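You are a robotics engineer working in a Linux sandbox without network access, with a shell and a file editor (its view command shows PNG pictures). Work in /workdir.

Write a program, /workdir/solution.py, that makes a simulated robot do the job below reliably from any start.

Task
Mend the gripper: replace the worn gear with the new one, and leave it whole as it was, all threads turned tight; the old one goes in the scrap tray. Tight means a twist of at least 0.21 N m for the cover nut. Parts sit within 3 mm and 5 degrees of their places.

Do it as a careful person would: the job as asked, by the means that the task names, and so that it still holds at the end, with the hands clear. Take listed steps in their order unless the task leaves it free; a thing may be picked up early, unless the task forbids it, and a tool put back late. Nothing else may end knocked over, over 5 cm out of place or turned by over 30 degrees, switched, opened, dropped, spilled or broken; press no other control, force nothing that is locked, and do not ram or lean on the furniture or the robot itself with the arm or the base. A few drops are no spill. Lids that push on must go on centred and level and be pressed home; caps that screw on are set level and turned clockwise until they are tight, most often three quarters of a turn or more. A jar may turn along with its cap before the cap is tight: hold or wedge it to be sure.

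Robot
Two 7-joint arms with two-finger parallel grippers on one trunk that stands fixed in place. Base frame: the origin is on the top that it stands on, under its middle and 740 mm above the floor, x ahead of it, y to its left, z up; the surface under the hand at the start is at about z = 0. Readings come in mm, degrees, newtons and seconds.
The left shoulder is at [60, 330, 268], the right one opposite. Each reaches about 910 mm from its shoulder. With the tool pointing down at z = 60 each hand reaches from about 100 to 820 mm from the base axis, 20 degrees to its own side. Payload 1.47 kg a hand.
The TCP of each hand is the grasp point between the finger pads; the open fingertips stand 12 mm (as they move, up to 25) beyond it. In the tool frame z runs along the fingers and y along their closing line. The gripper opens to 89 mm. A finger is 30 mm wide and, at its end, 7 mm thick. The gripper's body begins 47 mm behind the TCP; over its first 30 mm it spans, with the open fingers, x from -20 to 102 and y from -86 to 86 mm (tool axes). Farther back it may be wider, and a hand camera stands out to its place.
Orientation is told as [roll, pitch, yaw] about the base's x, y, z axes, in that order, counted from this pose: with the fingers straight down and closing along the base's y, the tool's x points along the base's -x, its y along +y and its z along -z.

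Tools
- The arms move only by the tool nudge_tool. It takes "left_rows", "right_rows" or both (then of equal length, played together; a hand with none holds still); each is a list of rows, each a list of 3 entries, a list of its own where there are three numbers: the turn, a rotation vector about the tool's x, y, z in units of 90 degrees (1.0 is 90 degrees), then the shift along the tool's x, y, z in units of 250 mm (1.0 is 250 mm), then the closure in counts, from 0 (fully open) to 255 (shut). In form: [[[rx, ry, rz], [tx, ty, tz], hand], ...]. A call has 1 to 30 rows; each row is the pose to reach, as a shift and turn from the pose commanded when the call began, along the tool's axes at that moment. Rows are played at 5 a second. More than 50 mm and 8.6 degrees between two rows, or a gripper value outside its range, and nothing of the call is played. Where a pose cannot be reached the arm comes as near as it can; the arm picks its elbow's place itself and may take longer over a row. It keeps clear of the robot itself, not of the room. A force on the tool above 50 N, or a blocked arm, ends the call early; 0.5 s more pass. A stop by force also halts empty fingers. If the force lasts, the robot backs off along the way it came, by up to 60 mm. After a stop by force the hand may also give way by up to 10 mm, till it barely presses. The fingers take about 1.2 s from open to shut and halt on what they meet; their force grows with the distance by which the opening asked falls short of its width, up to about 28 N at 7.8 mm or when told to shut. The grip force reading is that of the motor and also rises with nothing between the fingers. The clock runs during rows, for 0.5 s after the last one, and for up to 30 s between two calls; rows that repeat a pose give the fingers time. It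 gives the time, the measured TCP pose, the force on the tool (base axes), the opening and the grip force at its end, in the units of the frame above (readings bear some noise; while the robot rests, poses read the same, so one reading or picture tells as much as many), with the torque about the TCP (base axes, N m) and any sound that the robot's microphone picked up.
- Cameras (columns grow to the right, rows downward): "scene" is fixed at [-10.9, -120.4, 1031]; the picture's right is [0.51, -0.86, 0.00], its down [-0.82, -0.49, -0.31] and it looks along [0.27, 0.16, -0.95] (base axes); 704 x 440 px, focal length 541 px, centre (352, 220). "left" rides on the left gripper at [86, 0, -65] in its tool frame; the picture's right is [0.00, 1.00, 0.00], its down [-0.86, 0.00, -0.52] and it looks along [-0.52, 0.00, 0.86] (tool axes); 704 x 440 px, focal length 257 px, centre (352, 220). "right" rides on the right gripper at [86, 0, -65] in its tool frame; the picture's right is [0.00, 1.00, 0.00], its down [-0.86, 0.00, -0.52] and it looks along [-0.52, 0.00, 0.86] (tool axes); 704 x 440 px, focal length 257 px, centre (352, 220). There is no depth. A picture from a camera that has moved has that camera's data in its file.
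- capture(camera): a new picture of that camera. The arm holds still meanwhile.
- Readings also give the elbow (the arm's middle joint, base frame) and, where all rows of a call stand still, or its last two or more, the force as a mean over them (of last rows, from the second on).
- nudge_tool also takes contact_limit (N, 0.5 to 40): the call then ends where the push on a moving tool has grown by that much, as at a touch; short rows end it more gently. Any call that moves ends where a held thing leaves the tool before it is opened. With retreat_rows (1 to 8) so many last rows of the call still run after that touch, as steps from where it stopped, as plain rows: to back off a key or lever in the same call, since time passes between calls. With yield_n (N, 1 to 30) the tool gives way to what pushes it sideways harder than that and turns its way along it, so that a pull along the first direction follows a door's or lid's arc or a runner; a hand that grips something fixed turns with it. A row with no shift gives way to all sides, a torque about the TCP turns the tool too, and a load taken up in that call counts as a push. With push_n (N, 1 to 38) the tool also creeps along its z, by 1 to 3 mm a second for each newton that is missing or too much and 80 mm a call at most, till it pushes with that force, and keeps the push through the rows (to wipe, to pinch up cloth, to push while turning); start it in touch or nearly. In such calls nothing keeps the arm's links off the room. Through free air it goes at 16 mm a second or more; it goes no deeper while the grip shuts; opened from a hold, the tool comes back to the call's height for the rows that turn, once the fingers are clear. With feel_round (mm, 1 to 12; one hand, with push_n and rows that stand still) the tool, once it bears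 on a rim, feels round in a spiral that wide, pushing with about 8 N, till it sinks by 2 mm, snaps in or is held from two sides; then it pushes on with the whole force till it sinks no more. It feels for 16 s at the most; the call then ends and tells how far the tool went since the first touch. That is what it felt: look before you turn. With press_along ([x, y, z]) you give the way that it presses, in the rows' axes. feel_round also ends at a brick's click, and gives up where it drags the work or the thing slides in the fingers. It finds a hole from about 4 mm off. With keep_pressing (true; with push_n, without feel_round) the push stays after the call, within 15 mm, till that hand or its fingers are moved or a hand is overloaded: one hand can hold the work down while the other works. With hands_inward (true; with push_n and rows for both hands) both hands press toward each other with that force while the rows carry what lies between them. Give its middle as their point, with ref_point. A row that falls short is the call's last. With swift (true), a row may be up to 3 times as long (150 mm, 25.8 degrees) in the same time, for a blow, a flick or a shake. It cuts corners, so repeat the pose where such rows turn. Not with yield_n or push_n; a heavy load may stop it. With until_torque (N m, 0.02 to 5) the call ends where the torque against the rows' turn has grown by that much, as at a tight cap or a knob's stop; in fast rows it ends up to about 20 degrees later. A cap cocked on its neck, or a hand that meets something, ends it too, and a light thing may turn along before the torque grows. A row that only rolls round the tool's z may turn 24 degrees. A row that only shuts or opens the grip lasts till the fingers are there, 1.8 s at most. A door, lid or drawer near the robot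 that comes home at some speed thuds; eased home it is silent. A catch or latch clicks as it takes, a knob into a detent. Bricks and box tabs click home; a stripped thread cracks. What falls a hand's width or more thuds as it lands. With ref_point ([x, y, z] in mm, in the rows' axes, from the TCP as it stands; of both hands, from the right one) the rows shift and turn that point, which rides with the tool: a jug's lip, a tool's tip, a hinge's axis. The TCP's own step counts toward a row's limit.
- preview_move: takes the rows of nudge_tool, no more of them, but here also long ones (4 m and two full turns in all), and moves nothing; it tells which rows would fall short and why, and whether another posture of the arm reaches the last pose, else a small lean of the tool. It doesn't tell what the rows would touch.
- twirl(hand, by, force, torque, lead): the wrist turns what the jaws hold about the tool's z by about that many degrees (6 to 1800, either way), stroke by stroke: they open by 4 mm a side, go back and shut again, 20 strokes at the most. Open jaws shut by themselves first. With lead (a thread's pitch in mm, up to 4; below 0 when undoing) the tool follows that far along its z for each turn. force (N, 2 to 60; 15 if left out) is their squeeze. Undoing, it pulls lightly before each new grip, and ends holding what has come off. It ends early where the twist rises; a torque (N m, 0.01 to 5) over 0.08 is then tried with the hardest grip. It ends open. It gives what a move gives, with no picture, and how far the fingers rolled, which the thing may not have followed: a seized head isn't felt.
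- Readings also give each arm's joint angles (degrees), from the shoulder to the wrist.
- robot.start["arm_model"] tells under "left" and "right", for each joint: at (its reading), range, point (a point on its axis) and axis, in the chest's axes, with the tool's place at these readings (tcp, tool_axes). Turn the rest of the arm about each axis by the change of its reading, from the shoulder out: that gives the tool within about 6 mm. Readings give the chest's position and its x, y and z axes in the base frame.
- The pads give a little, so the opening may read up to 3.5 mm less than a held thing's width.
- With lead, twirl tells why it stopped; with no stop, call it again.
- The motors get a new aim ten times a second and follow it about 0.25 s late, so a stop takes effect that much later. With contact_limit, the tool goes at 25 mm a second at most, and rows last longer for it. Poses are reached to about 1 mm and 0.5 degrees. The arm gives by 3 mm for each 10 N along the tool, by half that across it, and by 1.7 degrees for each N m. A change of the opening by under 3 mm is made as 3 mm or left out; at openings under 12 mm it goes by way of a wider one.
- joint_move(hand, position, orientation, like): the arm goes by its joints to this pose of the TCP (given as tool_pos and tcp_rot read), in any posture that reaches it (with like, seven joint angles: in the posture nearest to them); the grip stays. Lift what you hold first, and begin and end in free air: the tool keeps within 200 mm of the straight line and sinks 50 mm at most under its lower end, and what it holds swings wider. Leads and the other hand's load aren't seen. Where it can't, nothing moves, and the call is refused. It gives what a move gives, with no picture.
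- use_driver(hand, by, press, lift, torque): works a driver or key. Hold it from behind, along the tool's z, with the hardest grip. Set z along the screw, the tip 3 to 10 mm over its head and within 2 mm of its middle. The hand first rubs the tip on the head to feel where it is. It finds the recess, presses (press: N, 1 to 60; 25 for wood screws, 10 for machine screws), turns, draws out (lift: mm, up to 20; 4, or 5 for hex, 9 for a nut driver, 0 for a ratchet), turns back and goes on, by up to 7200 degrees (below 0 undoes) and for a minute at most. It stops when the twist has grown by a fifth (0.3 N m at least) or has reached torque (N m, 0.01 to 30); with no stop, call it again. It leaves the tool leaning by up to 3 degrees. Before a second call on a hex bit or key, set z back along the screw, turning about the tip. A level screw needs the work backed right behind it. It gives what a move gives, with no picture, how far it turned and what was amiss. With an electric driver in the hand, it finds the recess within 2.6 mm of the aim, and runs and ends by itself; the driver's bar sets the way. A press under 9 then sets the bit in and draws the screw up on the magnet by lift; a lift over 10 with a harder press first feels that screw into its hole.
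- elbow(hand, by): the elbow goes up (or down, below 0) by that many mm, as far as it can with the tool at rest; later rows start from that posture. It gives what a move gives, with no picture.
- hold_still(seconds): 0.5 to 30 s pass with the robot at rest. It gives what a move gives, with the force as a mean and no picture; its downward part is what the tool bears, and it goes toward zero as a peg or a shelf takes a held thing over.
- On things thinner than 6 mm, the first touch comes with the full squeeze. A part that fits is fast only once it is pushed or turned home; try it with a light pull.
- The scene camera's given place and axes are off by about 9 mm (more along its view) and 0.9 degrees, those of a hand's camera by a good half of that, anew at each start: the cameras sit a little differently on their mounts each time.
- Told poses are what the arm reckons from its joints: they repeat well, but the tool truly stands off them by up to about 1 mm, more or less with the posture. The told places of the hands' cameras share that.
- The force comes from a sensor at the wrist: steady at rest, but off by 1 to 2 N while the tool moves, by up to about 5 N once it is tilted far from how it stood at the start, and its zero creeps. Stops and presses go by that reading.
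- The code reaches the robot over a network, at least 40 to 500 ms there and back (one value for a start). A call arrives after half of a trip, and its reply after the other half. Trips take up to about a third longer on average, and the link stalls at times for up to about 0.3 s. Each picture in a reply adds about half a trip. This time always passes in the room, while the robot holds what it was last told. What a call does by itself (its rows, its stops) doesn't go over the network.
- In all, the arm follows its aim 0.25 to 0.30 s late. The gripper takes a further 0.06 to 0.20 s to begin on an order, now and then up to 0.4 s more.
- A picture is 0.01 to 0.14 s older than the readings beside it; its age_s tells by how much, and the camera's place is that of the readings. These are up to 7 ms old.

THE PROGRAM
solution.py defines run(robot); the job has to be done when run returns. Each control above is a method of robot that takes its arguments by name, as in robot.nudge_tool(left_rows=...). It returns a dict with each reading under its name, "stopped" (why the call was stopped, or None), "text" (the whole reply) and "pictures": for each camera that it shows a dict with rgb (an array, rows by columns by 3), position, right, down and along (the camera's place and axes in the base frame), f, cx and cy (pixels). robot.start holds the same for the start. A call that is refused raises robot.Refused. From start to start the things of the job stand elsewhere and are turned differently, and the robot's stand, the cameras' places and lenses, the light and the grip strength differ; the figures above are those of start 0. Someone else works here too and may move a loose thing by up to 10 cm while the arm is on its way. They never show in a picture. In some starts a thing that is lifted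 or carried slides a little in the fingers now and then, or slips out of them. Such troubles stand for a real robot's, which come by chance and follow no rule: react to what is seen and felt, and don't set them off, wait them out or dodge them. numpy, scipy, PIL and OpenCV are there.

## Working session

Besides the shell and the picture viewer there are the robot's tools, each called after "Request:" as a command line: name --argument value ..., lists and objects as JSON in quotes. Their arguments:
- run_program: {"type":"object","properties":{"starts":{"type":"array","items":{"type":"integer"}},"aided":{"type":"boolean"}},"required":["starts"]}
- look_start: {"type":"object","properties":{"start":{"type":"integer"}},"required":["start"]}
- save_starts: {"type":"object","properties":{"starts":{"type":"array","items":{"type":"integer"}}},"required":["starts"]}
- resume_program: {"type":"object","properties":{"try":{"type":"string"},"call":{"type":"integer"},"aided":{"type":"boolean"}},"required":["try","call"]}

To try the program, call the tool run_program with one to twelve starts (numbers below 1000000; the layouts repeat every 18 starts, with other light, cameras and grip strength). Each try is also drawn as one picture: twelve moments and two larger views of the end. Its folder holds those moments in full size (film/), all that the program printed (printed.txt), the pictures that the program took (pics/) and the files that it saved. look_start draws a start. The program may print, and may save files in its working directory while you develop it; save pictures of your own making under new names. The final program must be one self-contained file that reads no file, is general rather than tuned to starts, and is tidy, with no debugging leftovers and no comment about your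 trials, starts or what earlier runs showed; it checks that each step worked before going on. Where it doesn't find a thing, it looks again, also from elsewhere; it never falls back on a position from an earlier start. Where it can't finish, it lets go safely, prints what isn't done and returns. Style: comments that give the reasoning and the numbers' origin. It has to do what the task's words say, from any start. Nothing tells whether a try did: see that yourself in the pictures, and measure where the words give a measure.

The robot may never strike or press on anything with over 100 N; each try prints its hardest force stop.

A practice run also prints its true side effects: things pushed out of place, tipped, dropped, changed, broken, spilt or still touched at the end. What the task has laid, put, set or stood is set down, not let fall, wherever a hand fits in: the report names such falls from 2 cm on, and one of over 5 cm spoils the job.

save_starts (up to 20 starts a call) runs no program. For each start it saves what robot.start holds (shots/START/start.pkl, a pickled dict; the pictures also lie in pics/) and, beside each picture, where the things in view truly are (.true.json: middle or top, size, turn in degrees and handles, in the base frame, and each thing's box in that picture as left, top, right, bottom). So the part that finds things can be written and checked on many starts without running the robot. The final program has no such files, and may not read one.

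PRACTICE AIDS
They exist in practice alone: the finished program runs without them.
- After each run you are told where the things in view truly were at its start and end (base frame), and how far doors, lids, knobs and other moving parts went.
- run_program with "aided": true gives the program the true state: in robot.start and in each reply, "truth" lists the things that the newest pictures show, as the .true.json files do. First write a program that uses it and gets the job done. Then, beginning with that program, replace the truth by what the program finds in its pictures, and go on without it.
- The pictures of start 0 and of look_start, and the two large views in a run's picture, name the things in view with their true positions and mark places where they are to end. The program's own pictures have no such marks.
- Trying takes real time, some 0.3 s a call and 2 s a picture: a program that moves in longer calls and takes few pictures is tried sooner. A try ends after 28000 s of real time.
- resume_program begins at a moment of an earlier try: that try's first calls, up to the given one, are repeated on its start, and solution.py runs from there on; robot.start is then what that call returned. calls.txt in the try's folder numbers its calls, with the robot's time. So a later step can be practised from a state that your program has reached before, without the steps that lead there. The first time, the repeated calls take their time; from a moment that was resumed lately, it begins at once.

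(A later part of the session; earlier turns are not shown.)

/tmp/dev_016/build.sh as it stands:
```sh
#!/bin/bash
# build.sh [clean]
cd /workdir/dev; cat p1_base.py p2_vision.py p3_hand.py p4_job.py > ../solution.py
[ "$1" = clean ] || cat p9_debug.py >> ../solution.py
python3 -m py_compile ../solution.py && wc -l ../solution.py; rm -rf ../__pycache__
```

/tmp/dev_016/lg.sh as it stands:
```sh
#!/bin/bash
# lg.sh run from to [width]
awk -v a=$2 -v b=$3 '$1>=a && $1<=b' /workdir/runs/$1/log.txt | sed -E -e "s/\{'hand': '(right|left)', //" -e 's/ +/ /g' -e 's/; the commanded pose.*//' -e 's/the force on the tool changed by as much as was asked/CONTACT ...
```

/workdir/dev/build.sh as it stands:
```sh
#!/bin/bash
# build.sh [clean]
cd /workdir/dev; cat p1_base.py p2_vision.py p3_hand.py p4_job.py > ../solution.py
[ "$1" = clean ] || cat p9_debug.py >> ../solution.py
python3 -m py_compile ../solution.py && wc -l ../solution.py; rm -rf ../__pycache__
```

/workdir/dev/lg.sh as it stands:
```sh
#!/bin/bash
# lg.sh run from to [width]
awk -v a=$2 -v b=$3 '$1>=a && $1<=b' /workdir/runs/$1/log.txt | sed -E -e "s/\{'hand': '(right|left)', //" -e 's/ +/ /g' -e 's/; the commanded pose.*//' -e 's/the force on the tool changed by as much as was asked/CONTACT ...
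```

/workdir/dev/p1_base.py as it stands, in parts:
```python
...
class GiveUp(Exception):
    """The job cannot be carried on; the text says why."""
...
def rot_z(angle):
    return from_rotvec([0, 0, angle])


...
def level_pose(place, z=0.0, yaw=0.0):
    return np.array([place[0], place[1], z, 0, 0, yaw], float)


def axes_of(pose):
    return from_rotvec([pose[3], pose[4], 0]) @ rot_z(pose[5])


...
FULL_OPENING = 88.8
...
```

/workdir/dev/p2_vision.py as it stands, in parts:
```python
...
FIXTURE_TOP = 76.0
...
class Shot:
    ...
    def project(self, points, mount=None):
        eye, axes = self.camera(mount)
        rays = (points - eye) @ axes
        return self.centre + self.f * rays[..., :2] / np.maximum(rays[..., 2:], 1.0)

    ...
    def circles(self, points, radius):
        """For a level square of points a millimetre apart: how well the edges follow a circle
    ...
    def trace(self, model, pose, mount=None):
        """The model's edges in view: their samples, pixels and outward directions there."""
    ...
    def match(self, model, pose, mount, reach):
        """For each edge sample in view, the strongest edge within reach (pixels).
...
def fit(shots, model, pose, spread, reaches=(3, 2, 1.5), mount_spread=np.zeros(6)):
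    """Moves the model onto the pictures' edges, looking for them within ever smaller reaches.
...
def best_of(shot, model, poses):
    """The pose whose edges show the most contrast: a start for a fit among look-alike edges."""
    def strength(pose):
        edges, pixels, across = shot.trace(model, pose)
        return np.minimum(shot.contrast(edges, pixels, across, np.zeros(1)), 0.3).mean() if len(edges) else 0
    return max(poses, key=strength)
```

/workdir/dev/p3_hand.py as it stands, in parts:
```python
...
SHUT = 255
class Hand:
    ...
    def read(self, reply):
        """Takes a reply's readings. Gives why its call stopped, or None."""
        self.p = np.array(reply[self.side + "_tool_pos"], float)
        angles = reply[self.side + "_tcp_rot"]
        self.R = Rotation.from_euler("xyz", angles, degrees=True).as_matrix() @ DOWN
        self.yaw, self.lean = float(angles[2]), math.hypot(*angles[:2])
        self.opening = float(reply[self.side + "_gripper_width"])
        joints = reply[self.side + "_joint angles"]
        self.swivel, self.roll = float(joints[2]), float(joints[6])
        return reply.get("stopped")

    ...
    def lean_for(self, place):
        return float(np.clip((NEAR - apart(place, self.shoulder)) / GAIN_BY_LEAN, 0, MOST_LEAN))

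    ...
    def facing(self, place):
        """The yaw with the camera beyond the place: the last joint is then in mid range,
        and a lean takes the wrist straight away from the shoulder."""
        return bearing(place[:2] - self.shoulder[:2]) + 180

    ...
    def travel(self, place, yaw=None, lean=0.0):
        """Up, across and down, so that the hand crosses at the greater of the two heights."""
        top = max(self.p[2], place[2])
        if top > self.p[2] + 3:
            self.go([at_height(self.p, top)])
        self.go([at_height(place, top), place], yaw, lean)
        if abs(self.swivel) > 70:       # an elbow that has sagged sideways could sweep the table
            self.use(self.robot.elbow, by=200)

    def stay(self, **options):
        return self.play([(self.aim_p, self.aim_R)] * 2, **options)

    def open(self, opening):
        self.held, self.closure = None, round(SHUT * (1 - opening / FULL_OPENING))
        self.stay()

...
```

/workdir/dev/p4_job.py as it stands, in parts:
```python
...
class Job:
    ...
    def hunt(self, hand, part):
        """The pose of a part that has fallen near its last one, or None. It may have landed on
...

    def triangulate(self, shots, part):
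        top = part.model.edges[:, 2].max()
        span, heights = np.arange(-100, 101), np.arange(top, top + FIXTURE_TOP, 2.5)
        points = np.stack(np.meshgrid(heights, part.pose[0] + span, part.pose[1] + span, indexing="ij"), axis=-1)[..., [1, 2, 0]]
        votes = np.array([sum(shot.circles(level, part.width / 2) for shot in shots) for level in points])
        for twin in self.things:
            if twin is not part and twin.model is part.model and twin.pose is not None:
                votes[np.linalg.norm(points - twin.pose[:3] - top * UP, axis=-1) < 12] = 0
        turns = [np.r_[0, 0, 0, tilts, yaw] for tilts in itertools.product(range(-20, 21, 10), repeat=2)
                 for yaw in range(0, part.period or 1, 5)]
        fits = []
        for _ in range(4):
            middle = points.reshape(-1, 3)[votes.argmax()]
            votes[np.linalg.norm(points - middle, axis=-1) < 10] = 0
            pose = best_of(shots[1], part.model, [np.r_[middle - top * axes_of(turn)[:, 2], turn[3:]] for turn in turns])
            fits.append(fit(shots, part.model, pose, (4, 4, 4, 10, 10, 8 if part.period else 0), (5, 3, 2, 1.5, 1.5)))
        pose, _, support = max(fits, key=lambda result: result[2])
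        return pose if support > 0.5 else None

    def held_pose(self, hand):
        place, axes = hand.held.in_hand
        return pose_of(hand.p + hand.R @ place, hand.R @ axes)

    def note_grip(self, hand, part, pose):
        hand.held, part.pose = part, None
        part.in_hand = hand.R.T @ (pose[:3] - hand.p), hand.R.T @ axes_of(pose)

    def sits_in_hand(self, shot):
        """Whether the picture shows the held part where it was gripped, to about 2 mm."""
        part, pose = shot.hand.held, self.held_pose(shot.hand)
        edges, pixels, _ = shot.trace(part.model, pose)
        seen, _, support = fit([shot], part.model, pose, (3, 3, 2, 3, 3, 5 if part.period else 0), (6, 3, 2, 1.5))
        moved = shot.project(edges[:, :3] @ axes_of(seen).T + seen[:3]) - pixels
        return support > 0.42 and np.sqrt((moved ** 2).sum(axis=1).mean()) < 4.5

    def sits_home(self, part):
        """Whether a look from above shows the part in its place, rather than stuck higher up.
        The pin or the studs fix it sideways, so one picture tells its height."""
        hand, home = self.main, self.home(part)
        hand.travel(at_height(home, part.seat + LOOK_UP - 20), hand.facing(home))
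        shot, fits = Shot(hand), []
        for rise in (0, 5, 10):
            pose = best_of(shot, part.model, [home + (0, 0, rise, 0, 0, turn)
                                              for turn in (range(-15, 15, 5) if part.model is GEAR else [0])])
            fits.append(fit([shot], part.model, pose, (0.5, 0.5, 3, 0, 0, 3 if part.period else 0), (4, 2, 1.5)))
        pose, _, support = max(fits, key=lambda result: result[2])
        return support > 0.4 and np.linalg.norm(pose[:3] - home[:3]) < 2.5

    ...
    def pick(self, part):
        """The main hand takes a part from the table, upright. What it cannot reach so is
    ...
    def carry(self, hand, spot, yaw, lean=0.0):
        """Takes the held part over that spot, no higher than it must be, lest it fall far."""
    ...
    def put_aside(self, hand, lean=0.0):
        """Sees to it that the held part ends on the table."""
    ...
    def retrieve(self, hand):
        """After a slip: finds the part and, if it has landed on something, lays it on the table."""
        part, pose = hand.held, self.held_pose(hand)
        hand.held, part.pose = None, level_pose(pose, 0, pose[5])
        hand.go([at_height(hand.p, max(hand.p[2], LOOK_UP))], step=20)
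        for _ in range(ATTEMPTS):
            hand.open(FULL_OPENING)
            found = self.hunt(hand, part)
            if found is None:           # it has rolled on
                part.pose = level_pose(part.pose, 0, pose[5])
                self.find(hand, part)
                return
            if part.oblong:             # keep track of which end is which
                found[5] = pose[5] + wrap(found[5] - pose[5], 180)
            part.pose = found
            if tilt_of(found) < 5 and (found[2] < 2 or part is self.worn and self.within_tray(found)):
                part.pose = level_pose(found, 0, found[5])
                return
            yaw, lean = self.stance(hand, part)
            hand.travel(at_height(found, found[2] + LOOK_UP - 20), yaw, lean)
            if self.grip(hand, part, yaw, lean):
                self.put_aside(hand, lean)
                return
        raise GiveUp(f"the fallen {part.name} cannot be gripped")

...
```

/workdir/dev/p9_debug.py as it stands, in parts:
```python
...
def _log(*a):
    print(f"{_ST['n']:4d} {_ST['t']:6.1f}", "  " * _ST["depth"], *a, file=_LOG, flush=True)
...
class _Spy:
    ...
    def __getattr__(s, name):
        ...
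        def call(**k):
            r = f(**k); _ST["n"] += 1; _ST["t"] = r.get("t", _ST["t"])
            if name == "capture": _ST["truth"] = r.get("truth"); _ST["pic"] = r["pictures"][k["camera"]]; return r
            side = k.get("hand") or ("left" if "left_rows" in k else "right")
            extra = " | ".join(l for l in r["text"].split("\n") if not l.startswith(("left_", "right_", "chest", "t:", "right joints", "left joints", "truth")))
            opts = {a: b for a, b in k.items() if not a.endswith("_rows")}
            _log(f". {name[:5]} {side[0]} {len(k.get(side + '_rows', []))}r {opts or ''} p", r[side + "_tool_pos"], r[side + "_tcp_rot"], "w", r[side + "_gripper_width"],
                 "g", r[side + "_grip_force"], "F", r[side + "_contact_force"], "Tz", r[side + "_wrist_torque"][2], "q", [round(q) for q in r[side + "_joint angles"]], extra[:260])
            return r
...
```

```bash
cd /workdir/dev; cat > ed.py <<'EOF'
def sub(path, old, new):
    s=open(path).read()
    assert s.count(old)==1, (path, old[:60], s.count(old))
    open(path,'w').write(s.replace(old,new))
def between(path, start, end, new):
    s=open(path).read(); i=s.index(start); j=s.index(end,i)
    open(path,'w').write(s[:i]+new+s[j:])
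B,V,H,P,D='p1_base.py','p2_vision.py','p3_hand.py','p4_job.py','p9_debug.py'
EOF
python3 - <<'EOF'
exec(open('ed.py').read())
between(P,'    def triangulate(self','    def held_pose','''    def triangulate(self, shots, part):
        """Fits the model where the pictures agree best on a circle like the part's round top."""
        top = part.model.edges[:, 2].max()
        z, x, y = np.mgrid[top:top + FIXTURE_TOP:2.5, -100:101, -100:101]
        points = np.stack([part.pose[0] + x, part.pose[1] + y, z], axis=-1)
        votes = np.array([sum(shot.circles(level, part.width / 2) for shot in shots) for level in points])
        twins = [twin.pose for twin in self.things
                 if twin is not part and twin.model is part.model and twin.pose is not None]
        turns = [np.r_[0, 0, 0, tilts, yaw] for tilts in itertools.product(range(-20, 21, 10), repeat=2)
                 for yaw in range(0, part.period or 1, 5)]
        best, most = None, 0.5
        for _ in range(6):
            middle = points.reshape(-1, 3)[votes.argmax()]
            votes[np.linalg.norm(points - middle, axis=-1) < 15] = 0
            pose = best_of(shots[1], part.model, [np.r_[middle - top * axes_of(turn)[:, 2], turn[3:]] for turn in turns])
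            pose, _, support = fit(shots, part.model, pose, (4, 4, 4, 10, 10, 8 if part.period else 0), (5, 3, 2, 1.5, 1.5))
            if support > most and all(np.linalg.norm(pose[:3] - twin[:3]) > 12 for twin in twins):
                best, most = pose, support
        return best

''')
between(P,'    def sits_in_hand(self','    def sits_home','''    def sits_in_hand(self, shot):
        """Whether the picture shows the held part where it was gripped, to about 2 mm."""
        part, pose = shot.hand.held, self.held_pose(shot.hand)
        seen, _, support = fit([shot], part.model, pose, (3, 3, 2, 3, 3, 5 if part.period else 0), (6, 3, 2, 1.5))
        if part.oblong:                 # its round hub may turn in the fingers; the long edges tell by how much
            pose[5] = seen[5]
            self.note_grip(shot.hand, part, pose)
        edges, pixels, _ = shot.trace(part.model, pose)
        moved = shot.project(edges[:, :3] @ axes_of(seen).T + seen[:3]) - pixels
        return support > 0.42 and np.sqrt((moved ** 2).sum(axis=1).mean()) < 4.5

''')
sub(H,'''        joints = reply[self.side + "_joint angles"]
        self.swivel, self.roll = float(joints[2]), float(joints[6])
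''','''        self.roll = float(reply[self.side + "_joint angles"][6])
        self.elbow = np.array(reply[self.side + "_elbow"], float)
''')
sub(H,'''        if abs(self.swivel) > 70:       # an elbow that has sagged sideways could sweep the table
''','''        if self.elbow[2] < self.shoulder[2] + 100:      # sagging further, it could sweep the table
''')
sub(D,'''"q", [round(q)''','''"e", round(r[side + "_elbow"][2]), "q", [round(q)''')
EOF
cat > exp_drop.py <<'EOF'

# ---- experiment: let parts fall on other things, then recover
def _steps(self):
    rng = np.random.default_rng(int(self.hands[0].p[0] * 10))
    def trial(part, where, foot):
        def go():
            hand = self.main
            try:
                self.pick(part)
                spot = where()
                self.carry(hand, spot, hand.facing(spot), hand.lean_for(spot))
                hand.closure = round(SHUT * (1 - (part.width + 8) / FULL_OPENING)); hand.stay()
                _log("DROP", part.name, spot)
                self.retrieve(hand)
                _log("RESULT ok")
            except GiveUp as e:
                _log("RESULT fail", e)
                if hand.held: self.put_aside(hand)
                part.lost = True
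        return ("trial", lambda: None if getattr(part, "lost", 0) else go())
    def near(thing, lo, hi):
        return lambda: level_pose(thing.pose[:3] + rot_z(rng.uniform(0, 360)) @ (rng.uniform(lo, hi), 0, 0))
    def fix():
        return level_pose(self.fixture[:3] + rot_z(self.fixture[5]) @ (rng.uniform(-40, 20), rng.uniform(-95, -20), 0))
    n1, n2 = self.nuts
    return [("s", self.survey), ("f", self.fetch_new_gear), ("u", partial(self.unscrew, n1)), ("u", partial(self.unscrew, n2)),
            ("c", partial(self.take_off, self.cover)),
            trial(n1, near(self.cover, 20, 60), 38), trial(self.new, near(self.cover, 20, 60), 38),
            trial(self.cover, near(n2, 10, 50), 38),
            trial(n1, fix, 84), trial(n2, fix, 84), trial(self.new, fix, 84), trial(self.cover, fix, 84)]
Job.steps = _steps
EOF
./build.sh; cat exp_drop.py >> ../solution.py
```

```text
1314 ../solution.py
```

Request:
run_program --starts '[2,3,9,11,14,16]' --aided true

```text
start 2: the program ran to its end; ended at 977 s after 332 calls; force stops 1, the hardest at 50 N; side effects: none; picture: runs/021_start2/film.png
truly, at the start (base frame, mm): short jaw middle [216.0, 102.0, 46.0], turned -90.0 degrees; long jaw middle [237.0, 137.0, 46.0], turned -90.0 degrees; new gear middle [285.0, 369.0, 11.0], turned 107.0 degrees; gripper cover middle [275.0, 120.0, 60.0], turned -90.0 degrees; cover nut middle [275.0, 182.0, 63.0], turned -90.0 degrees; cover nut middle [275.0, 58.0, 63.0], turned -90.0 degrees; grip scrap top [235.0, -260.0, 4.0], turned -90.0 degrees; gripper leaflet middle [512.0, 87.0, 133.0], turned -88.0 degrees
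truly, at the end (base frame, mm): short jaw middle [216.0, 102.0, 46.0], turned -90.0 degrees; long jaw middle [236.0, 138.0, 46.0], turned -90.0 degrees; new gear middle [269.0, -8.0, 11.0], turned 23.0 degrees; gripper cover middle [273.0, -86.0, 11.0], turned 180.0 degrees; cover nut middle [174.0, 2.0, 8.0], turned 27.0 degrees; cover nut middle [289.0, 95.0, 51.0], turned -60.0 degrees; worn gear middle [275.0, 120.0, 50.0], turned -89.0 degrees; grip scrap top [235.0, -260.0, 4.0], turned -90.0 degrees; scrap tray middle [235.0, -260.0, 15.0], turned -90.0 degrees; gripper leaflet middle [512.0, 87.0, 133.0], turned -88.0 degrees
calls 332 t 976.8

start 3: the program ran to its end; ended at 969 s after 301 calls; force stops 0; side effects: none; picture: runs/021_start3/film.png
truly, at the start (base frame, mm): short jaw middle [216.0, 102.0, 46.0], turned -90.0 degrees; long jaw middle [237.0, 137.0, 46.0], turned -90.0 degrees; new gear middle [361.0, 267.0, 11.0], turned -174.0 degrees; gripper cover middle [275.0, 120.0, 60.0], turned -90.0 degrees; cover nut middle [275.0, 182.0, 63.0], turned -90.0 degrees; cover nut middle [275.0, 58.0, 63.0], turned -90.0 degrees; grip scrap top [235.0, -260.0, 4.0], turned -90.0 degrees; gripper leaflet middle [558.0, 19.0, 133.0], turned -88.0 degrees
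truly, at the end (base frame, mm): 
calls 301 t 968.7

start 9: the program ran to its end; ended at 973 s after 307 calls; force stops 0; side effects: none; picture: runs/021_start9/film.png
truly, at the start (base frame, mm): short jaw middle [316.0, 103.0, 46.0], turned -90.0 degrees; long jaw middle [336.0, 137.0, 46.0], turned -90.0 degrees; new gear middle [256.0, 338.0, 11.0], turned 20.0 degrees; gripper cover middle [375.0, 120.0, 60.0], turned -90.0 degrees; cover nut middle [375.0, 182.0, 63.0], turned -90.0 degrees; cover nut middle [375.0, 58.0, 63.0], turned -90.0 degrees; grip scrap top [335.0, -260.0, 4.0], turned -90.0 degrees; gripper leaflet middle [603.0, 234.0, 133.0], turned -74.0 degrees; scrap tray middle [335.0, -260.0, 15.0], turned -90.0 degrees
truly, at the end (base frame, mm): short jaw middle [316.0, 103.0, 46.0], turned -90.0 degrees; long jaw middle [337.0, 137.0, 46.0], turned -90.0 degrees; new gear middle [456.0, -83.0, 13.0], turned -88.0 degrees; gripper cover middle [430.0, 39.0, 51.0], turned -62.0 degrees; cover nut middle [368.0, -184.0, 8.0], turned 130.0 degrees; cover nut middle [366.0, 65.0, 63.0], turned -108.0 degrees; worn gear middle [375.0, 120.0, 50.0], turned -90.0 degrees; gripper leaflet middle [603.0, 234.0, 133.0], turned -74.0 degrees
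calls 307 t 972.1

start 11: the program ran to its end; ended at 531 s after 86 calls; force stops 0; side effects: none; picture: runs/021_start11/film.png
truly, at the start (base frame, mm): short jaw middle [316.0, 102.0, 46.0], turned -90.0 degrees; long jaw middle [337.0, 137.0, 46.0], turned -90.0 degrees; gripper cover middle [375.0, 120.0, 60.0], turned -90.0 degrees; cover nut middle [375.0, 182.0, 63.0], turned -90.0 degrees; cover nut middle [375.0, 58.0, 63.0], turned -90.0 degrees; grip scrap top [335.0, -260.0, 4.0], turned -90.0 degrees; gripper leaflet middle [612.0, 53.0, 133.0], turned -94.0 degrees; scrap tray middle [335.0, -260.0, 15.0], turned -90.0 degrees
truly, at the end (base frame, mm): short jaw middle [316.0, 102.0, 46.0], turned -90.0 degrees; long jaw middle [337.0, 137.0, 46.0], turned -90.0 degrees; new gear middle [201.0, 129.0, 11.0], turned 149.0 degrees; gripper cover middle [265.0, -36.0, 11.0], turned 180.0 degrees; cover nut middle [341.0, 261.0, 8.0], turned -79.0 degrees; cover nut middle [405.0, -35.0, 8.0], turned 37.0 degrees; worn gear middle [375.0, 120.0, 50.0], turned -90.0 degrees; grip scrap top [335.0, -260.0, 4.0], turned -90.0 degrees; gripper leaflet middle [612.0, 53.0, 133.0], turned -94.0 degrees; scrap tray middle [335.0, -260.0, 15.0], turned -90.0 degrees
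t, "lost", 0) else go())
                                                                   ~~^^
  File "solution.py", line 1325, in go
    self.carry(hand, spot, hand.facing(spot), hand.lean_for(spot))
    ~~~~~~~~~~^^^^^^^^^^^^^^^^^^^^^^^^^^^^^^^^^^^^^^^^^^^^^^^^^^^^
  File "solution.py", line 1280, in g
    try: r = f(self, *a, **k)
             ~^^^^^^^^^^^^^^^
  File "solution.py", line 943, in carry
    hand.go([hand.p + (heights[0] - self.held_pose(hand)[2]) * UP], step=15)
    ~~~~~~~^^^^^^^^^^^^^^^^^^^^^^^^^^^^^^^^^^^^^^^^^^^^^^^^^^^^^^^^^^^^^^^^^
  File "solution.py", line 492, in go
    if self.follow(places, yaw, lean, step):
       ~~~~~~~~~~~^^^^^^^^^^^^^^^^^^^^^^^^^
  File "solution.py", line 471, in follow
    stopped = self.play(chunk + chunk[-1:], **options)      # the arm lags by over a row
  File "solution.py", line 452, in play
    raise Dropped()
<run_path>.Dropped

calls 86 t 531.0

start 14: the program ran to its end; ended at 940 s after 305 calls; force stops 0; side effects: none; picture: runs/021_start14/film.png
truly, at the start (base frame, mm): short jaw middle [316.0, 102.0, 46.0], turned -90.0 degrees; long jaw middle [337.0, 137.0, 46.0], turned -90.0 degrees; new gear middle [268.0, 311.0, 11.0], turned -1.0 degrees; gripper cover middle [375.0, 120.0, 60.0], turned -90.0 degrees; cover nut middle [375.0, 182.0, 63.0], turned -90.0 degrees; cover nut middle [375.0, 58.0, 63.0], turned -90.0 degrees; grip scrap top [335.0, -260.0, 4.0], turned -90.0 degrees; gripper leaflet middle [609.0, 114.0, 133.0], turned -87.0 degrees; scrap tray middle [335.0, -260.0, 15.0], turned -90.0 degrees
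truly, at the end (base frame, mm): short jaw middle [316.0, 103.0, 46.0], turned -92.0 degrees; long jaw middle [337.0, 137.0, 46.0], turned -90.0 degrees; new gear middle [370.0, 4.0, 13.0], turned 106.0 degrees; gripper cover middle [324.0, -13.0, 37.0], turned -113.0 degrees; cover nut middle [384.0, -37.0, 8.0], turned 41.0 degrees; cover nut middle [387.0, 82.0, 47.0], turned -27.0 degrees; worn gear middle [375.0, 120.0, 50.0], turned -90.0 degrees; grip scrap top [335.0, -260.0, 4.0], turned -90.0 degrees; gripper leaflet middle [609.0, 114.0, 133.0], turned -87.0 degrees
calls 305 t 939.4

start 16: the program ran to its end; ended at 1028 s after 319 calls; force stops 0; side effects: none; picture: runs/021_start16/film.png
truly, at the start (base frame, mm): short jaw middle [316.0, 103.0, 46.0], turned -90.0 degrees; long jaw middle [336.0, 137.0, 46.0], turned -90.0 degrees; new gear middle [446.0, 615.0, 11.0], turned -159.0 degrees; gripper cover middle [375.0, 120.0, 60.0], turned -90.0 degrees; cover nut middle [375.0, 182.0, 63.0], turned -90.0 degrees; cover nut middle [375.0, 58.0, 63.0], turned -90.0 degrees; grip scrap top [335.0, -260.0, 4.0], turned -90.0 degrees; gripper leaflet middle [609.0, 77.0, 133.0], turned -102.0 degrees; scrap tray middle [335.0, -260.0, 15.0], turned -90.0 degrees
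truly, at the end (base frame, mm): short jaw middle [316.0, 103.0, 46.0], turned -90.0 degrees; long jaw middle [336.0, 138.0, 46.0], turned -90.0 degrees; new gear middle [276.0, 396.0, 13.0], turned -142.0 degrees; gripper cover middle [202.0, 28.0, 11.0], turned -92.0 degrees; cover nut middle [310.0, -51.0, 8.0], turned -151.0 degrees; cover nut middle [291.0, -31.0, 8.0], turned -139.0 degrees; worn gear middle [375.0, 120.0, 50.0], turned -90.0 degrees; scrap tray middle [335.0, -260.0, 15.0], turned -90.0 degrees; gripper leaflet middle [609.0, 77.0, 133.0], turned -102.0 degrees
calls 319 t 1027.5
```

```bash
cd /workdir; cat > dev/drops.py <<'EOF'
import sys,re,glob
for d in sorted(glob.glob(f'/workdir/runs/{sys.argv[1]}_*'),key=lambda d:int(d.split('start')[1])):
    L=open(d+'/log.txt').read().split('\n'); print(d.split('/')[-1]); cur=None
    for l in L:
        s=l[12:].strip()
        if s.startswith('DROP'):
            name=s[5:s.index('[')].strip(); cur=[l.split()[0],name]; spot=[float(x) for x in s[s.index('[')+1:-1].split()[:2]]; cur.append(f'at({spot[0]:.0f},{spot[1]:.0f})'); seen=False
        elif cur and s.startswith('TRUE') and not seen:
            key='nut' if 'nut' in name else name
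            cur.append('['+'; '.join(x.strip().replace('gripper cover ','').replace('cover nut ','').replace('new gear ','') for x in s[4:].split(';') if key in x and (key!='cover' or 'nut' not in x))+']'); seen=True
        elif cur and s.startswith('< hunt'):
            v=[float(x) for x in s[s.index('[')+1:-1].split()]; cur.append(f'hunt({v[0]:.0f},{v[1]:.0f},z{v[2]:.0f},t{(v[3]**2+v[4]**2)**.5:.0f})')
        elif cur and re.match(r'< (grip|find)',s): cur.append(s[2:].replace(' ','=')[:6])
        elif cur and s.startswith('RESULT'): print('  ',' '.join(cur),s[7:30]); cur=None
        elif s.startswith('RESULT'): print('   (before drop)',l.split()[0],s)
EOF
python3 dev/drops.py 021
```

```text
021_start2
   104 first nut at(252,-55) [[211, -20, 8] z0 y88 t0; [252, -48, 11] z-6 y69 t41] hunt(252,-51,z1,t20) grip=F hunt(251,-53,z2,t23) grip=F hunt(250,-53,z2,t21) grip=F hunt(250,-54,z4,t30) grip=F hunt(274,-26,z0,t2) ok
   186 new gear at(299,-52) [[299, -44, 14] z-1 y54 t11] hunt(299,-46,z4,t11) grip=T ok
   215 cover at(201,-8) [[203, -7, 25] z2 y-173 t12] hunt(203,-9,z15,t12) grip=T ok
   244 first nut at(288,74) [[208, -27, 8] z0 y85 t0; [289, 95, 51] z33 y-60 t143] fail the first nut is n
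   273 second nut at(237,54) [[174, 2, 8] z0 y27 t180; [289, 95, 51] z33 y-60 t143] hunt(174,2,z-5,t1) ok
   291 new gear at(256,43) [[269, -8, 11] z0 y23 t0] hunt(268,-8,z0,t1) ok
   309 cover at(289,72) [[291, 70, 84] z70 y-173 t3] hunt(291,70,z74,t2) grip=T ok
021_start3
   84 first nut at(214,-87) [[275, 261, 8] z0 y58 t0; [268, -109, 8] z0 y-13 t180] hunt(268,-109,z-5,t3) ok
   103 new gear at(164,-76) [[150, -70, 15] z0 y-178 t13] hunt(153,-70,z4,t14) grip=T ok
   132 cover at(261,256) [[283, 300, 20] z0 y-1 t15] hunt(283,296,z10,t16) grip=T ok
   161 first nut at(258,90) [[281, 264, 8] z0 y74 t0; [257, 87, 56] z48 y0 t180] hunt(257,86,z43,t4) grip=F hunt(257,87,z43,t1) grip=F hunt(257,87,z43,t3) grip=T ok
   219 second nut at(258,53) hunt(255,50,z50,t1) grip=T ok
   249 new gear at(284,73) fail the new gear is no
   278 cover at(294,94) hunt(290,96,z66,t12) grip=T ok
021_start9
   108 first nut at(207,109) [[218, 170, 8] z0 y13 t0; [202, 110, 13] z5 y-37 t0] hunt(202,110,z5,t3) grip=T ok
   137 new gear at(178,79) [[175, 77, 24] z1 y8 t36] hunt(181,73,z15,t36) grip=T hunt(410,-37,z-1,t1) ok
   172 cover at(231,187) [[213, 195, 23] z0 y-103 t10] hunt(213,194,z14,t10) grip=T ok
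   201 first nut at(371,60) [[212, 167, 8] z0 y8 t0; [366, 65, 63] z50 y-108 t90] fail the first nut is n
   231 second nut at(393,37) [[368, -184, 8] z0 y130 t180; [366, 65, 63] z50 y-108 t90] find=T ok
   258 new gear at(347,42) [[456, -83, 13] z-11 y-88 t122] fail the new gear is no
   287 cover at(388,80) [[430, 39, 51] z0 y-62 t31] fail the cover is not t
021_start11
021_start14
   103 first nut at(241,41) [[218, 169, 8] z0 y-45 t0; [246, 41, 11] z-3 y-84 t30] hunt(246,38,z-1,t14) grip=T ok
   132 new gear at(171,63) [[157, 65, 15] z-2 y41 t13] hunt(159,65,z4,t14) grip=T ok
   161 cover at(238,164) [[217, 156, 25] z0 y-88 t11] hunt(215,158,z15,t10) grip=T ok
   190 first nut at(360,81) [[208, 168, 8] z0 y-47 t0; [387, 82, 47] z29 y-27 t41] hunt(385,78,z39,t29) grip=F fail the first nut is n
   234 second nut at(349,34) [[384, -37, 8] z0 y41 t180; [387, 82, 47] z29 y-27 t41] hunt(384,-37,z-6,t2) ok
   256 new gear at(358,54) [[359, -3, 13] z-11 y145 t122] fail the new gear is no
   285 cover at(358,64) [[324, -13, 37] z0 y-113 t22] fail the cover is not t
021_start16
   103 first nut at(232,125) [[274, 260, 8] z0 y-109 t0; [231, 126, 16] z1 y-78 t41] hunt(230,123,z3,t19) grip=F hunt(230,124,z3,t17) grip=F hunt(230,123,z3,t17) grip=F hunt(230,126,z3,t15) grip=T ok
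   174 new gear at(209,143) [[217, 149, 24] z5 y-120 t38] hunt(212,143,z17,t39) grip=F fail the new gear is no
   220 cover at(277,230) [[271, 250, 27] z16 y-103 t0] hunt(270,250,z17,t0) grip=T ok
   249 first nut at(341,57) [[270, 254, 8] z0 y-113 t0; [248, 37, 11] z-4 y-84 t41] hunt(243,36,z3,t30) grip=T ok
   278 second nut at(384,44) [[310, -51, 8] z0 y-151 t180; [291, -31, 8] z0 y-139 t0] hunt(291,-31,z0,t2) ok
   296 cover at(371,97) [[372, 97, 77] z52 y-118 t10] hunt(372,95,z67,t10) grip=T ok
```

```bash
cd /workdir; for f in runs/*/log.txt; do grep -n "left the tool" $f | while IFS=: read ln rest; do echo "== $f"; awk -v a=$((ln-14)) -v b=$ln 'NR>=a && NR<=b' $f | grep -E "^\s*[0-9]+ +[0-9.]+ +(\. |> (grip|carry|lift_out|lay_down|insert))" | tail -6 | sed -E 's/ +/ /g; s/ F \[.*q \[[^]]*\]//; s/ g [0-9.]+//' | cut -c1-150; done; done
```

```text
== runs/017_start15/log.txt
 56 290.6 > lift_out (right) 
 57 292.3 . nudge r 5r {'contact_limit': 15} p [275.2, 109.0, 105.6] [-0.4, 0.3, 74.0] w 27.6 
 57 292.3 > lay_down (right,0.00) 
 57 292.3 > carry (right,[202. -72. 0. 0. 0. -0.02],286.17,0.00) 
 58 293.7 . nudge r 2r p [275.1, 108.7, 112.1] [-0.4, 0.3, 74.0] w 27.6 
 59 298.7 . nudge r 23r p [205.0, -66.2, 69.4] [0.0, 0.1, -68.4] w 0.0 stopped in row 22 (right hand): the held thing left the tool; the commanded pos
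== runs/017_start4/log.txt
 35 72.6 . nudge l 7r {'contact_limit': 8} p [321.8, 532.0, 37.0] [-0.1, 0.0, -142.6] w 38.4 
 36 74.3 . nudge l 2r p [321.8, 532.0, 37.1] [-0.1, 0.0, -142.6] w 17.9 
 37 74.3 > lay_down (left,0.00) 
 37 74.3 > carry (left,[312. 258. 0. 0. 0. 0.06],164.06,0.00) 
 38 76.4 . nudge l 4r p [322.3, 531.8, 74.9] [-0.1, 0.0, -142.6] w 17.9 
 39 78.3 . nudge l 15r p [317.5, 409.5, 75.1] [-0.3, 0.3, -166.2] w 0.0 stopped in row 7 (left hand): the held thing left the tool; the commanded pose
== runs/017_start4/log.txt
 73 323.3 . nudge r 5r {'contact_limit': 15} p [274.9, 57.7, 105.6] [-0.6, -0.3, 81.1] w 27.6 
 73 323.3 > lay_down (right,0.00) 
 73 323.3 > carry (right,[ 276. -124. 0. 0. 0. 0.06],193.62,0.00) 
 74 324.8 . nudge r 2r p [275.5, 57.7, 112.2] [-0.6, -0.3, 81.1] w 27.6 
 75 330.5 . nudge r 25r p [275.6, -65.1, 89.3] [-0.2, -0.2, -83.6] w 27.6 
 76 333.5 . nudge r 13r p [276.3, -120.4, 68.2] [-0.2, -0.1, -161.0] w 0.0 stopped in row 12 (right hand): the held thing left the tool; the commanded
== runs/017_start8/log.txt
 136 591.4 . nudge l 7r {'contact_limit': 8} p [337.0, 320.5, 37.1] [-0.3, -0.1, 118.1] w 38.4 
 137 593.2 . nudge l 2r p [337.0, 320.5, 37.1] [-0.3, -0.1, 118.1] w 18.0 
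 138 593.2 > lay_down (left,0.00) 
 138 593.2 > carry (left,[ 322. -164. 0. 0. 0. 0.05],117.92,0.00) 
 139 595.1 . nudge l 4r p [338.0, 320.6, 75.3] [-0.3, -0.1, 118.1] w 18.0 
 140 600.4 . nudge l 25r p [323.5, -102.0, 93.1] [0.1, 0.0, 118.0] w 0.0 stopped in row 24 (left hand): the held thing left the tool; the commanded po
== runs/020_start8/log.txt
 177 656.8 . nudge r 7r {'contact_limit': 8} p [273.5, -20.2, 28.0] [0.0, -0.2, -124.4] w 47.2 
 178 658.4 . nudge r 2r p [273.4, -20.2, 28.1] [0.0, -0.2, -124.4] w 26.8 
 178 658.4 > insert (61.00,0.00) 
 178 658.4 > carry (right,[275.07 58.1 60.97 0. 0. -0.06],241.00) 
 179 660.0 . nudge r 4r p [273.0, -19.8, 66.5] [0.0, -0.2, -124.4] w 26.8 
 180 661.8 . nudge r 8r p [274.1, 44.1, 111.7] [0.1, -0.2, -119.6] w 0.0 stopped in row 7 (right hand): the held thing left the tool; the commanded po
== runs/021_start11/log.txt
 35 250.4 > lift_out (right) 
 36 251.9 . nudge r 4r {'contact_limit': 15} p [375.1, 58.4, 105.4] [0.1, 0.0, -129.0] w 27.6 
 36 251.9 > lay_down (right,0.00) 
 36 251.9 > carry (right,[374. -20. 0. 0. 0. -0.],224.63,0.00) 
 37 253.7 . nudge r 2r p [374.9, 58.6, 112.5] [0.1, 0.0, -129.0] w 27.6 
 38 255.8 . nudge r 8r p [373.8, -19.8, 66.1] [0.0, -0.1, -135.4] w 0.0 stopped in row 8 (right hand): the held thing left the tool; the commanded pos
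== runs/021_start11/log.txt
 82 523.7 . nudge r 2r p [374.5, -6.9, 115.1] [-0.2, 0.0, -134.3] w 47.6 
 83 525.2 . nudge r 4r p [374.4, -7.2, 58.2] [-0.2, -0.1, -134.3] w 47.6 
 84 527.5 . nudge r 8r {'contact_limit': 8} p [374.8, -6.6, 27.4] [0.3, 0.1, -134.3] w 47.6 
 85 529.2 . nudge r 2r p [374.7, -6.6, 27.5] [0.3, 0.1, -134.3] w 26.2 
 85 529.2 > carry (right,[249.89 -72.83 0. 0. 0. 0. ],233.55,0.00) 
 86 531.0 . nudge r 7r p [374.3, -6.7, 98.2] [0.3, 0.2, -134.2] w 0.0 stopped in row 6 (right hand): the held thing left the tool; the commanded pose 
== runs/021_start9/log.txt
 56 293.9 . nudge r 5r {'contact_limit': 15} p [375.4, 58.3, 105.8] [-0.1, -0.1, 31.2] w 28.1 
 56 293.9 > lay_down (right,0.00) 
 56 293.9 > carry (right,[376. -20. 0. 0. 0. 0.],224.46,0.00) 
 57 295.7 . nudge r 2r p [375.2, 58.4, 112.6] [-0.1, 0.0, 31.2] w 28.1 
 58 301.4 . nudge r 25r p [375.7, -19.5, 66.4] [0.1, 0.0, -135.4] w 28.1 
 59 303.0 . nudge r 6r {'contact_limit': 5} p [375.7, -19.8, 42.0] [0.0, 0.0, -135.4] w 0.0 stopped in row 6 (right hand): the held thing left the too
== runs/021_start9/log.txt
 151 670.9 . nudge r 2r p [171.9, 80.0, 56.4] [0.0, 0.0, -46.8] w 17.2 
 151 670.9 > lay_down (right,0.00) 
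 151 670.9 > carry (right,[376. -20. 0. 0. 0. 36.16],224.46,0.00) 
 152 672.8 . nudge r 3r p [172.1, 80.2, 79.3] [0.0, 0.0, -46.8] w 17.2 
 153 677.0 . nudge r 17r p [384.8, -12.0, 78.7] [0.1, 0.0, -135.3] w 16.8 
 154 678.6 . nudge r 6r {'contact_limit': 5} p [384.5, -11.6, 55.3] [0.1, 0.0, -135.3] w 0.0 stopped in row 6 (right hand): the held thing left the to
```

```bash
cd /workdir; grep -n "stopped in" runs/021_start2/log.txt | grep -v "as much as was asked" | sed -E 's/ +/ /g' | cut -c1-330; n=$(grep "stopped in" runs/021_start2/log.txt | grep -v "as much as was asked" | head -1 | awk '{print $1}'); dev/lg.sh 021_start2 $((n-5)) $((n+3)) 200; cat runs/021_*/log.txt | grep -o " e [0-9]* q" | awk '{print $2}' | sort -n | sed -n '1p;10p;100p;$p'; dev/lg.sh 021_start3 290 301 170 | tail -20
```

```text
326: 167 680.2 . nudge r 2r p [250.7, -47.0, 40.2] [0.1, -0.1, 130.5] w 0.0 g 22.3 F [-0.1, -0.5, 1.4] Tz 0.0 e 556 q [-28, -11, 88, 154, 23, 28, 88] stops so far: 1, the hardest at 50 N | stopped in row 2 (right hand): the force on the tool passed its limit at 50 N (the readings are from after the stop); the commanded pose is n
 162 672.1 . nudge r 25r p [250.0, -54.3, 104.4] [0.1, 0.3, 143.9] w 88.3 g 0.1 F [0.3, 0.0, -0.1] Tz 0.0 e 543 q [-2, -26, 60, 153, 32, 46, 68] 
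 163 673.3 . nudge r 3r p [250.1, -54.8, 99.1] [0.1, -0.1, 130.5] w 88.3 g 0.0 F [0.1, -0.1, 0.0] Tz 0.01 e 541 q [-5, -26, 63, 153, 34, 45, 79] 
 163 673.3 > grip (right,first nut,130.42,0.00) 
 163 673.3 > reach_for (right,first nut,130.42,0.00) 
 164 675.2 . nudge r 2r p [250.1, -54.7, 99.1] [0.1, -0.1, 130.5] w 47.2 g 0.1 F [0.2, -0.1, 0.1] Tz 0.01 e 541 q [-5, -26, 63, 153, 34, 45, 79] 
 165 676.4 . nudge r 3r p [249.5, -49.3, 67.3] [0.1, -0.1, 130.5] w 47.2 g 0.0 F [0.5, -0.1, -0.1] Tz 0.01 e 551 q [-12, -19, 72, 154, 31, 36, 83] 
 166 678.6 . nudge r 8r {'contact_limit': 8} p [249.6, -49.2, 36.8] [0.1, -0.1, 130.5] w 47.2 g 0.0 F [0.3, 0.0, 0.1] Tz 0.01 e 557 q [-29, -10, 89, 155, 23, 27, 89] 
 166 678.6 < reach_for True
 167 680.2 . nudge r 2r p [250.7, -47.0, 40.2] [0.1, -0.1, 130.5] w 0.0 g 22.3 F [-0.1, -0.5, 1.4] Tz 0.0 e 556 q [-28, -11, 88, 154, 23, 28, 88] stops so far: 1, the hardest at 50 N | stop@2: the for
 167 680.2 > let_go (right,first nut) 
 168 682.1 . nudge r 2r p [251.5, -47.1, 40.1] [0.0, -0.1, 130.5] w 48.1 g 0.0 F [0.3, 0.0, -0.2] Tz 0.0 e 556 q [-28, -11, 88, 154, 23, 28, 88] stops so far: 1, the hardest at 50 N
 169 683.8 . nudge r 5r p [251.3, -46.6, 114.8] [0.0, -0.1, 130.5] w 48.1 g 0.0 F [0.4, -0.1, -0.1] Tz 0.0 e 540 q [-4, -27, 61, 151, 32, 48, 81] stops so far: 1, the hardest at 50 N
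 169 683.8 < grip False
 170 685.6 . nudge r 2r p [251.4, -46.6, 114.7] [0.0, -0.1, 130.5] w 88.8 g 0.0 F [0.3, 0.0, 0.0] Tz 0.0 e 541 q [-4, -27, 61, 150, 32, 48, 81] stops so far: 1, the hardest at 50 N
 170 685.6 > hunt (right,first nut) 
379
397
456
566
 292 946.8 > put_aside (right,0.00) 
 292 946.8 > lift_out (right) 
 293 948.5 . nudge r 5r {'contact_limit': 15} p [291.5, 97.5, 111.2] [-0.1, 0.0, -117.9] w 36.1 g 26.3 F [0.2, 0.3, -1.5] Tz -0.04 e 541 q [30, 14, 33, 122, -11, 46, 7] 
 293 948.5 > lay_down (right,0.00) 
 293 948.5 > free_spot (cover,right,0.00) 
 293 948.5 < free_spot [230. -38. 0. 0. 0. 449.99]
 293 948.5 > carry (right,[230. -38. 0. 0. 0. 449.99],481.98,0.00) 
 294 950.4 . nudge r 2r p [291.1, 97.0, 118.0] [-0.1, 0.0, -117.9] w 36.1 g 25.8 F [0.4, 0.1, -1.8] Tz -0.03 e 543 q [30, 13, 33, 122, -10, 47, 7] 
 295 954.9 . nudge r 19r p [230.9, -40.3, 117.8] [0.0, 0.4, 122.1] w 36.1 g 25.4 F [0.4, -0.3, -1.2] Tz -0.02 e 560 q [28, -18, 33, 153, 14, 44, 107] 
 295 954.9 > lower (right,0) 
 296 958.6 . nudge r 15r {'contact_limit': 5} p [230.9, -40.4, 49.4] [-0.1, 0.4, 122.2] w 36.1 g 26.0 F [0.4, 0.3, -1.1] Tz -0.03 e 563 q [24, -5, 37, 156, 5, 28, 114] 
 297 961.3 . nudge r 12r {'contact_limit': 3.5} p [230.9, -40.1, 35.3] [-0.1, 0.3, 122.2] w 35.7 g 25.7 F [0.3, 0.0, -1.8] Tz -0.04 e 562 q [23, -1, 37, 156, 1, 24, 117] 
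 297 961.3 < lower 1.13
 297 961.3 > let_go (right,cover) 
 298 962.9 . nudge r 2r p [231.0, -39.9, 34.9] [-0.1, 0.3, 122.2] w 56.2 g 0.0 F [0.6, -0.2, 0.1] Tz -0.03 e 562 q [23, -1, 37, 156, 0, 24, 117] 
 299 964.7 . nudge r 5r p [231.2, -39.5, 114.4] [-0.2, 0.3, 122.2] w 56.2 g 0.1 F [0.5, 0.0, 0.1] Tz -0.04 e 560 q [27, -18, 34, 153, 14, 43, 107] 
 299 964.7 RESULT ok
 299 964.7 > stand_down () 
 300 966.3 . nudge r 2r p [231.3, -39.5, 114.3] [-0.1, 0.3, 122.2] w 71.1 g 0.1 F [0.4, 0.1, 0.2] Tz -0.03 e 560 q [27, -18, 34, 153, 14, 43, 107] 
 301 968.7 . nudge r 8r p [232.1, -40.1, 250.3] [-0.2, 0.3, 122.1] w 71.1 g 0.0 F [0.5, 0.6, 0.0] Tz -0.04 e 544 q [27, -31, 27, 138, 14, 70, 104] 
```

```bash
cd /workdir/dev; python3 - <<'EOF'
exec(open('ed.py').read())
sub(P,'''            if part.oblong:             # keep track of which end is which
                found[5]''','''            if found[2] < -3:           # only its underside can lie lower than its top does
                raise GiveUp(f"the {part.name} has landed upside down")
            if part.oblong:             # keep track of which end is which
                found[5]''')
EOF
./build.sh
```

```text
1316 ../solution.py
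```

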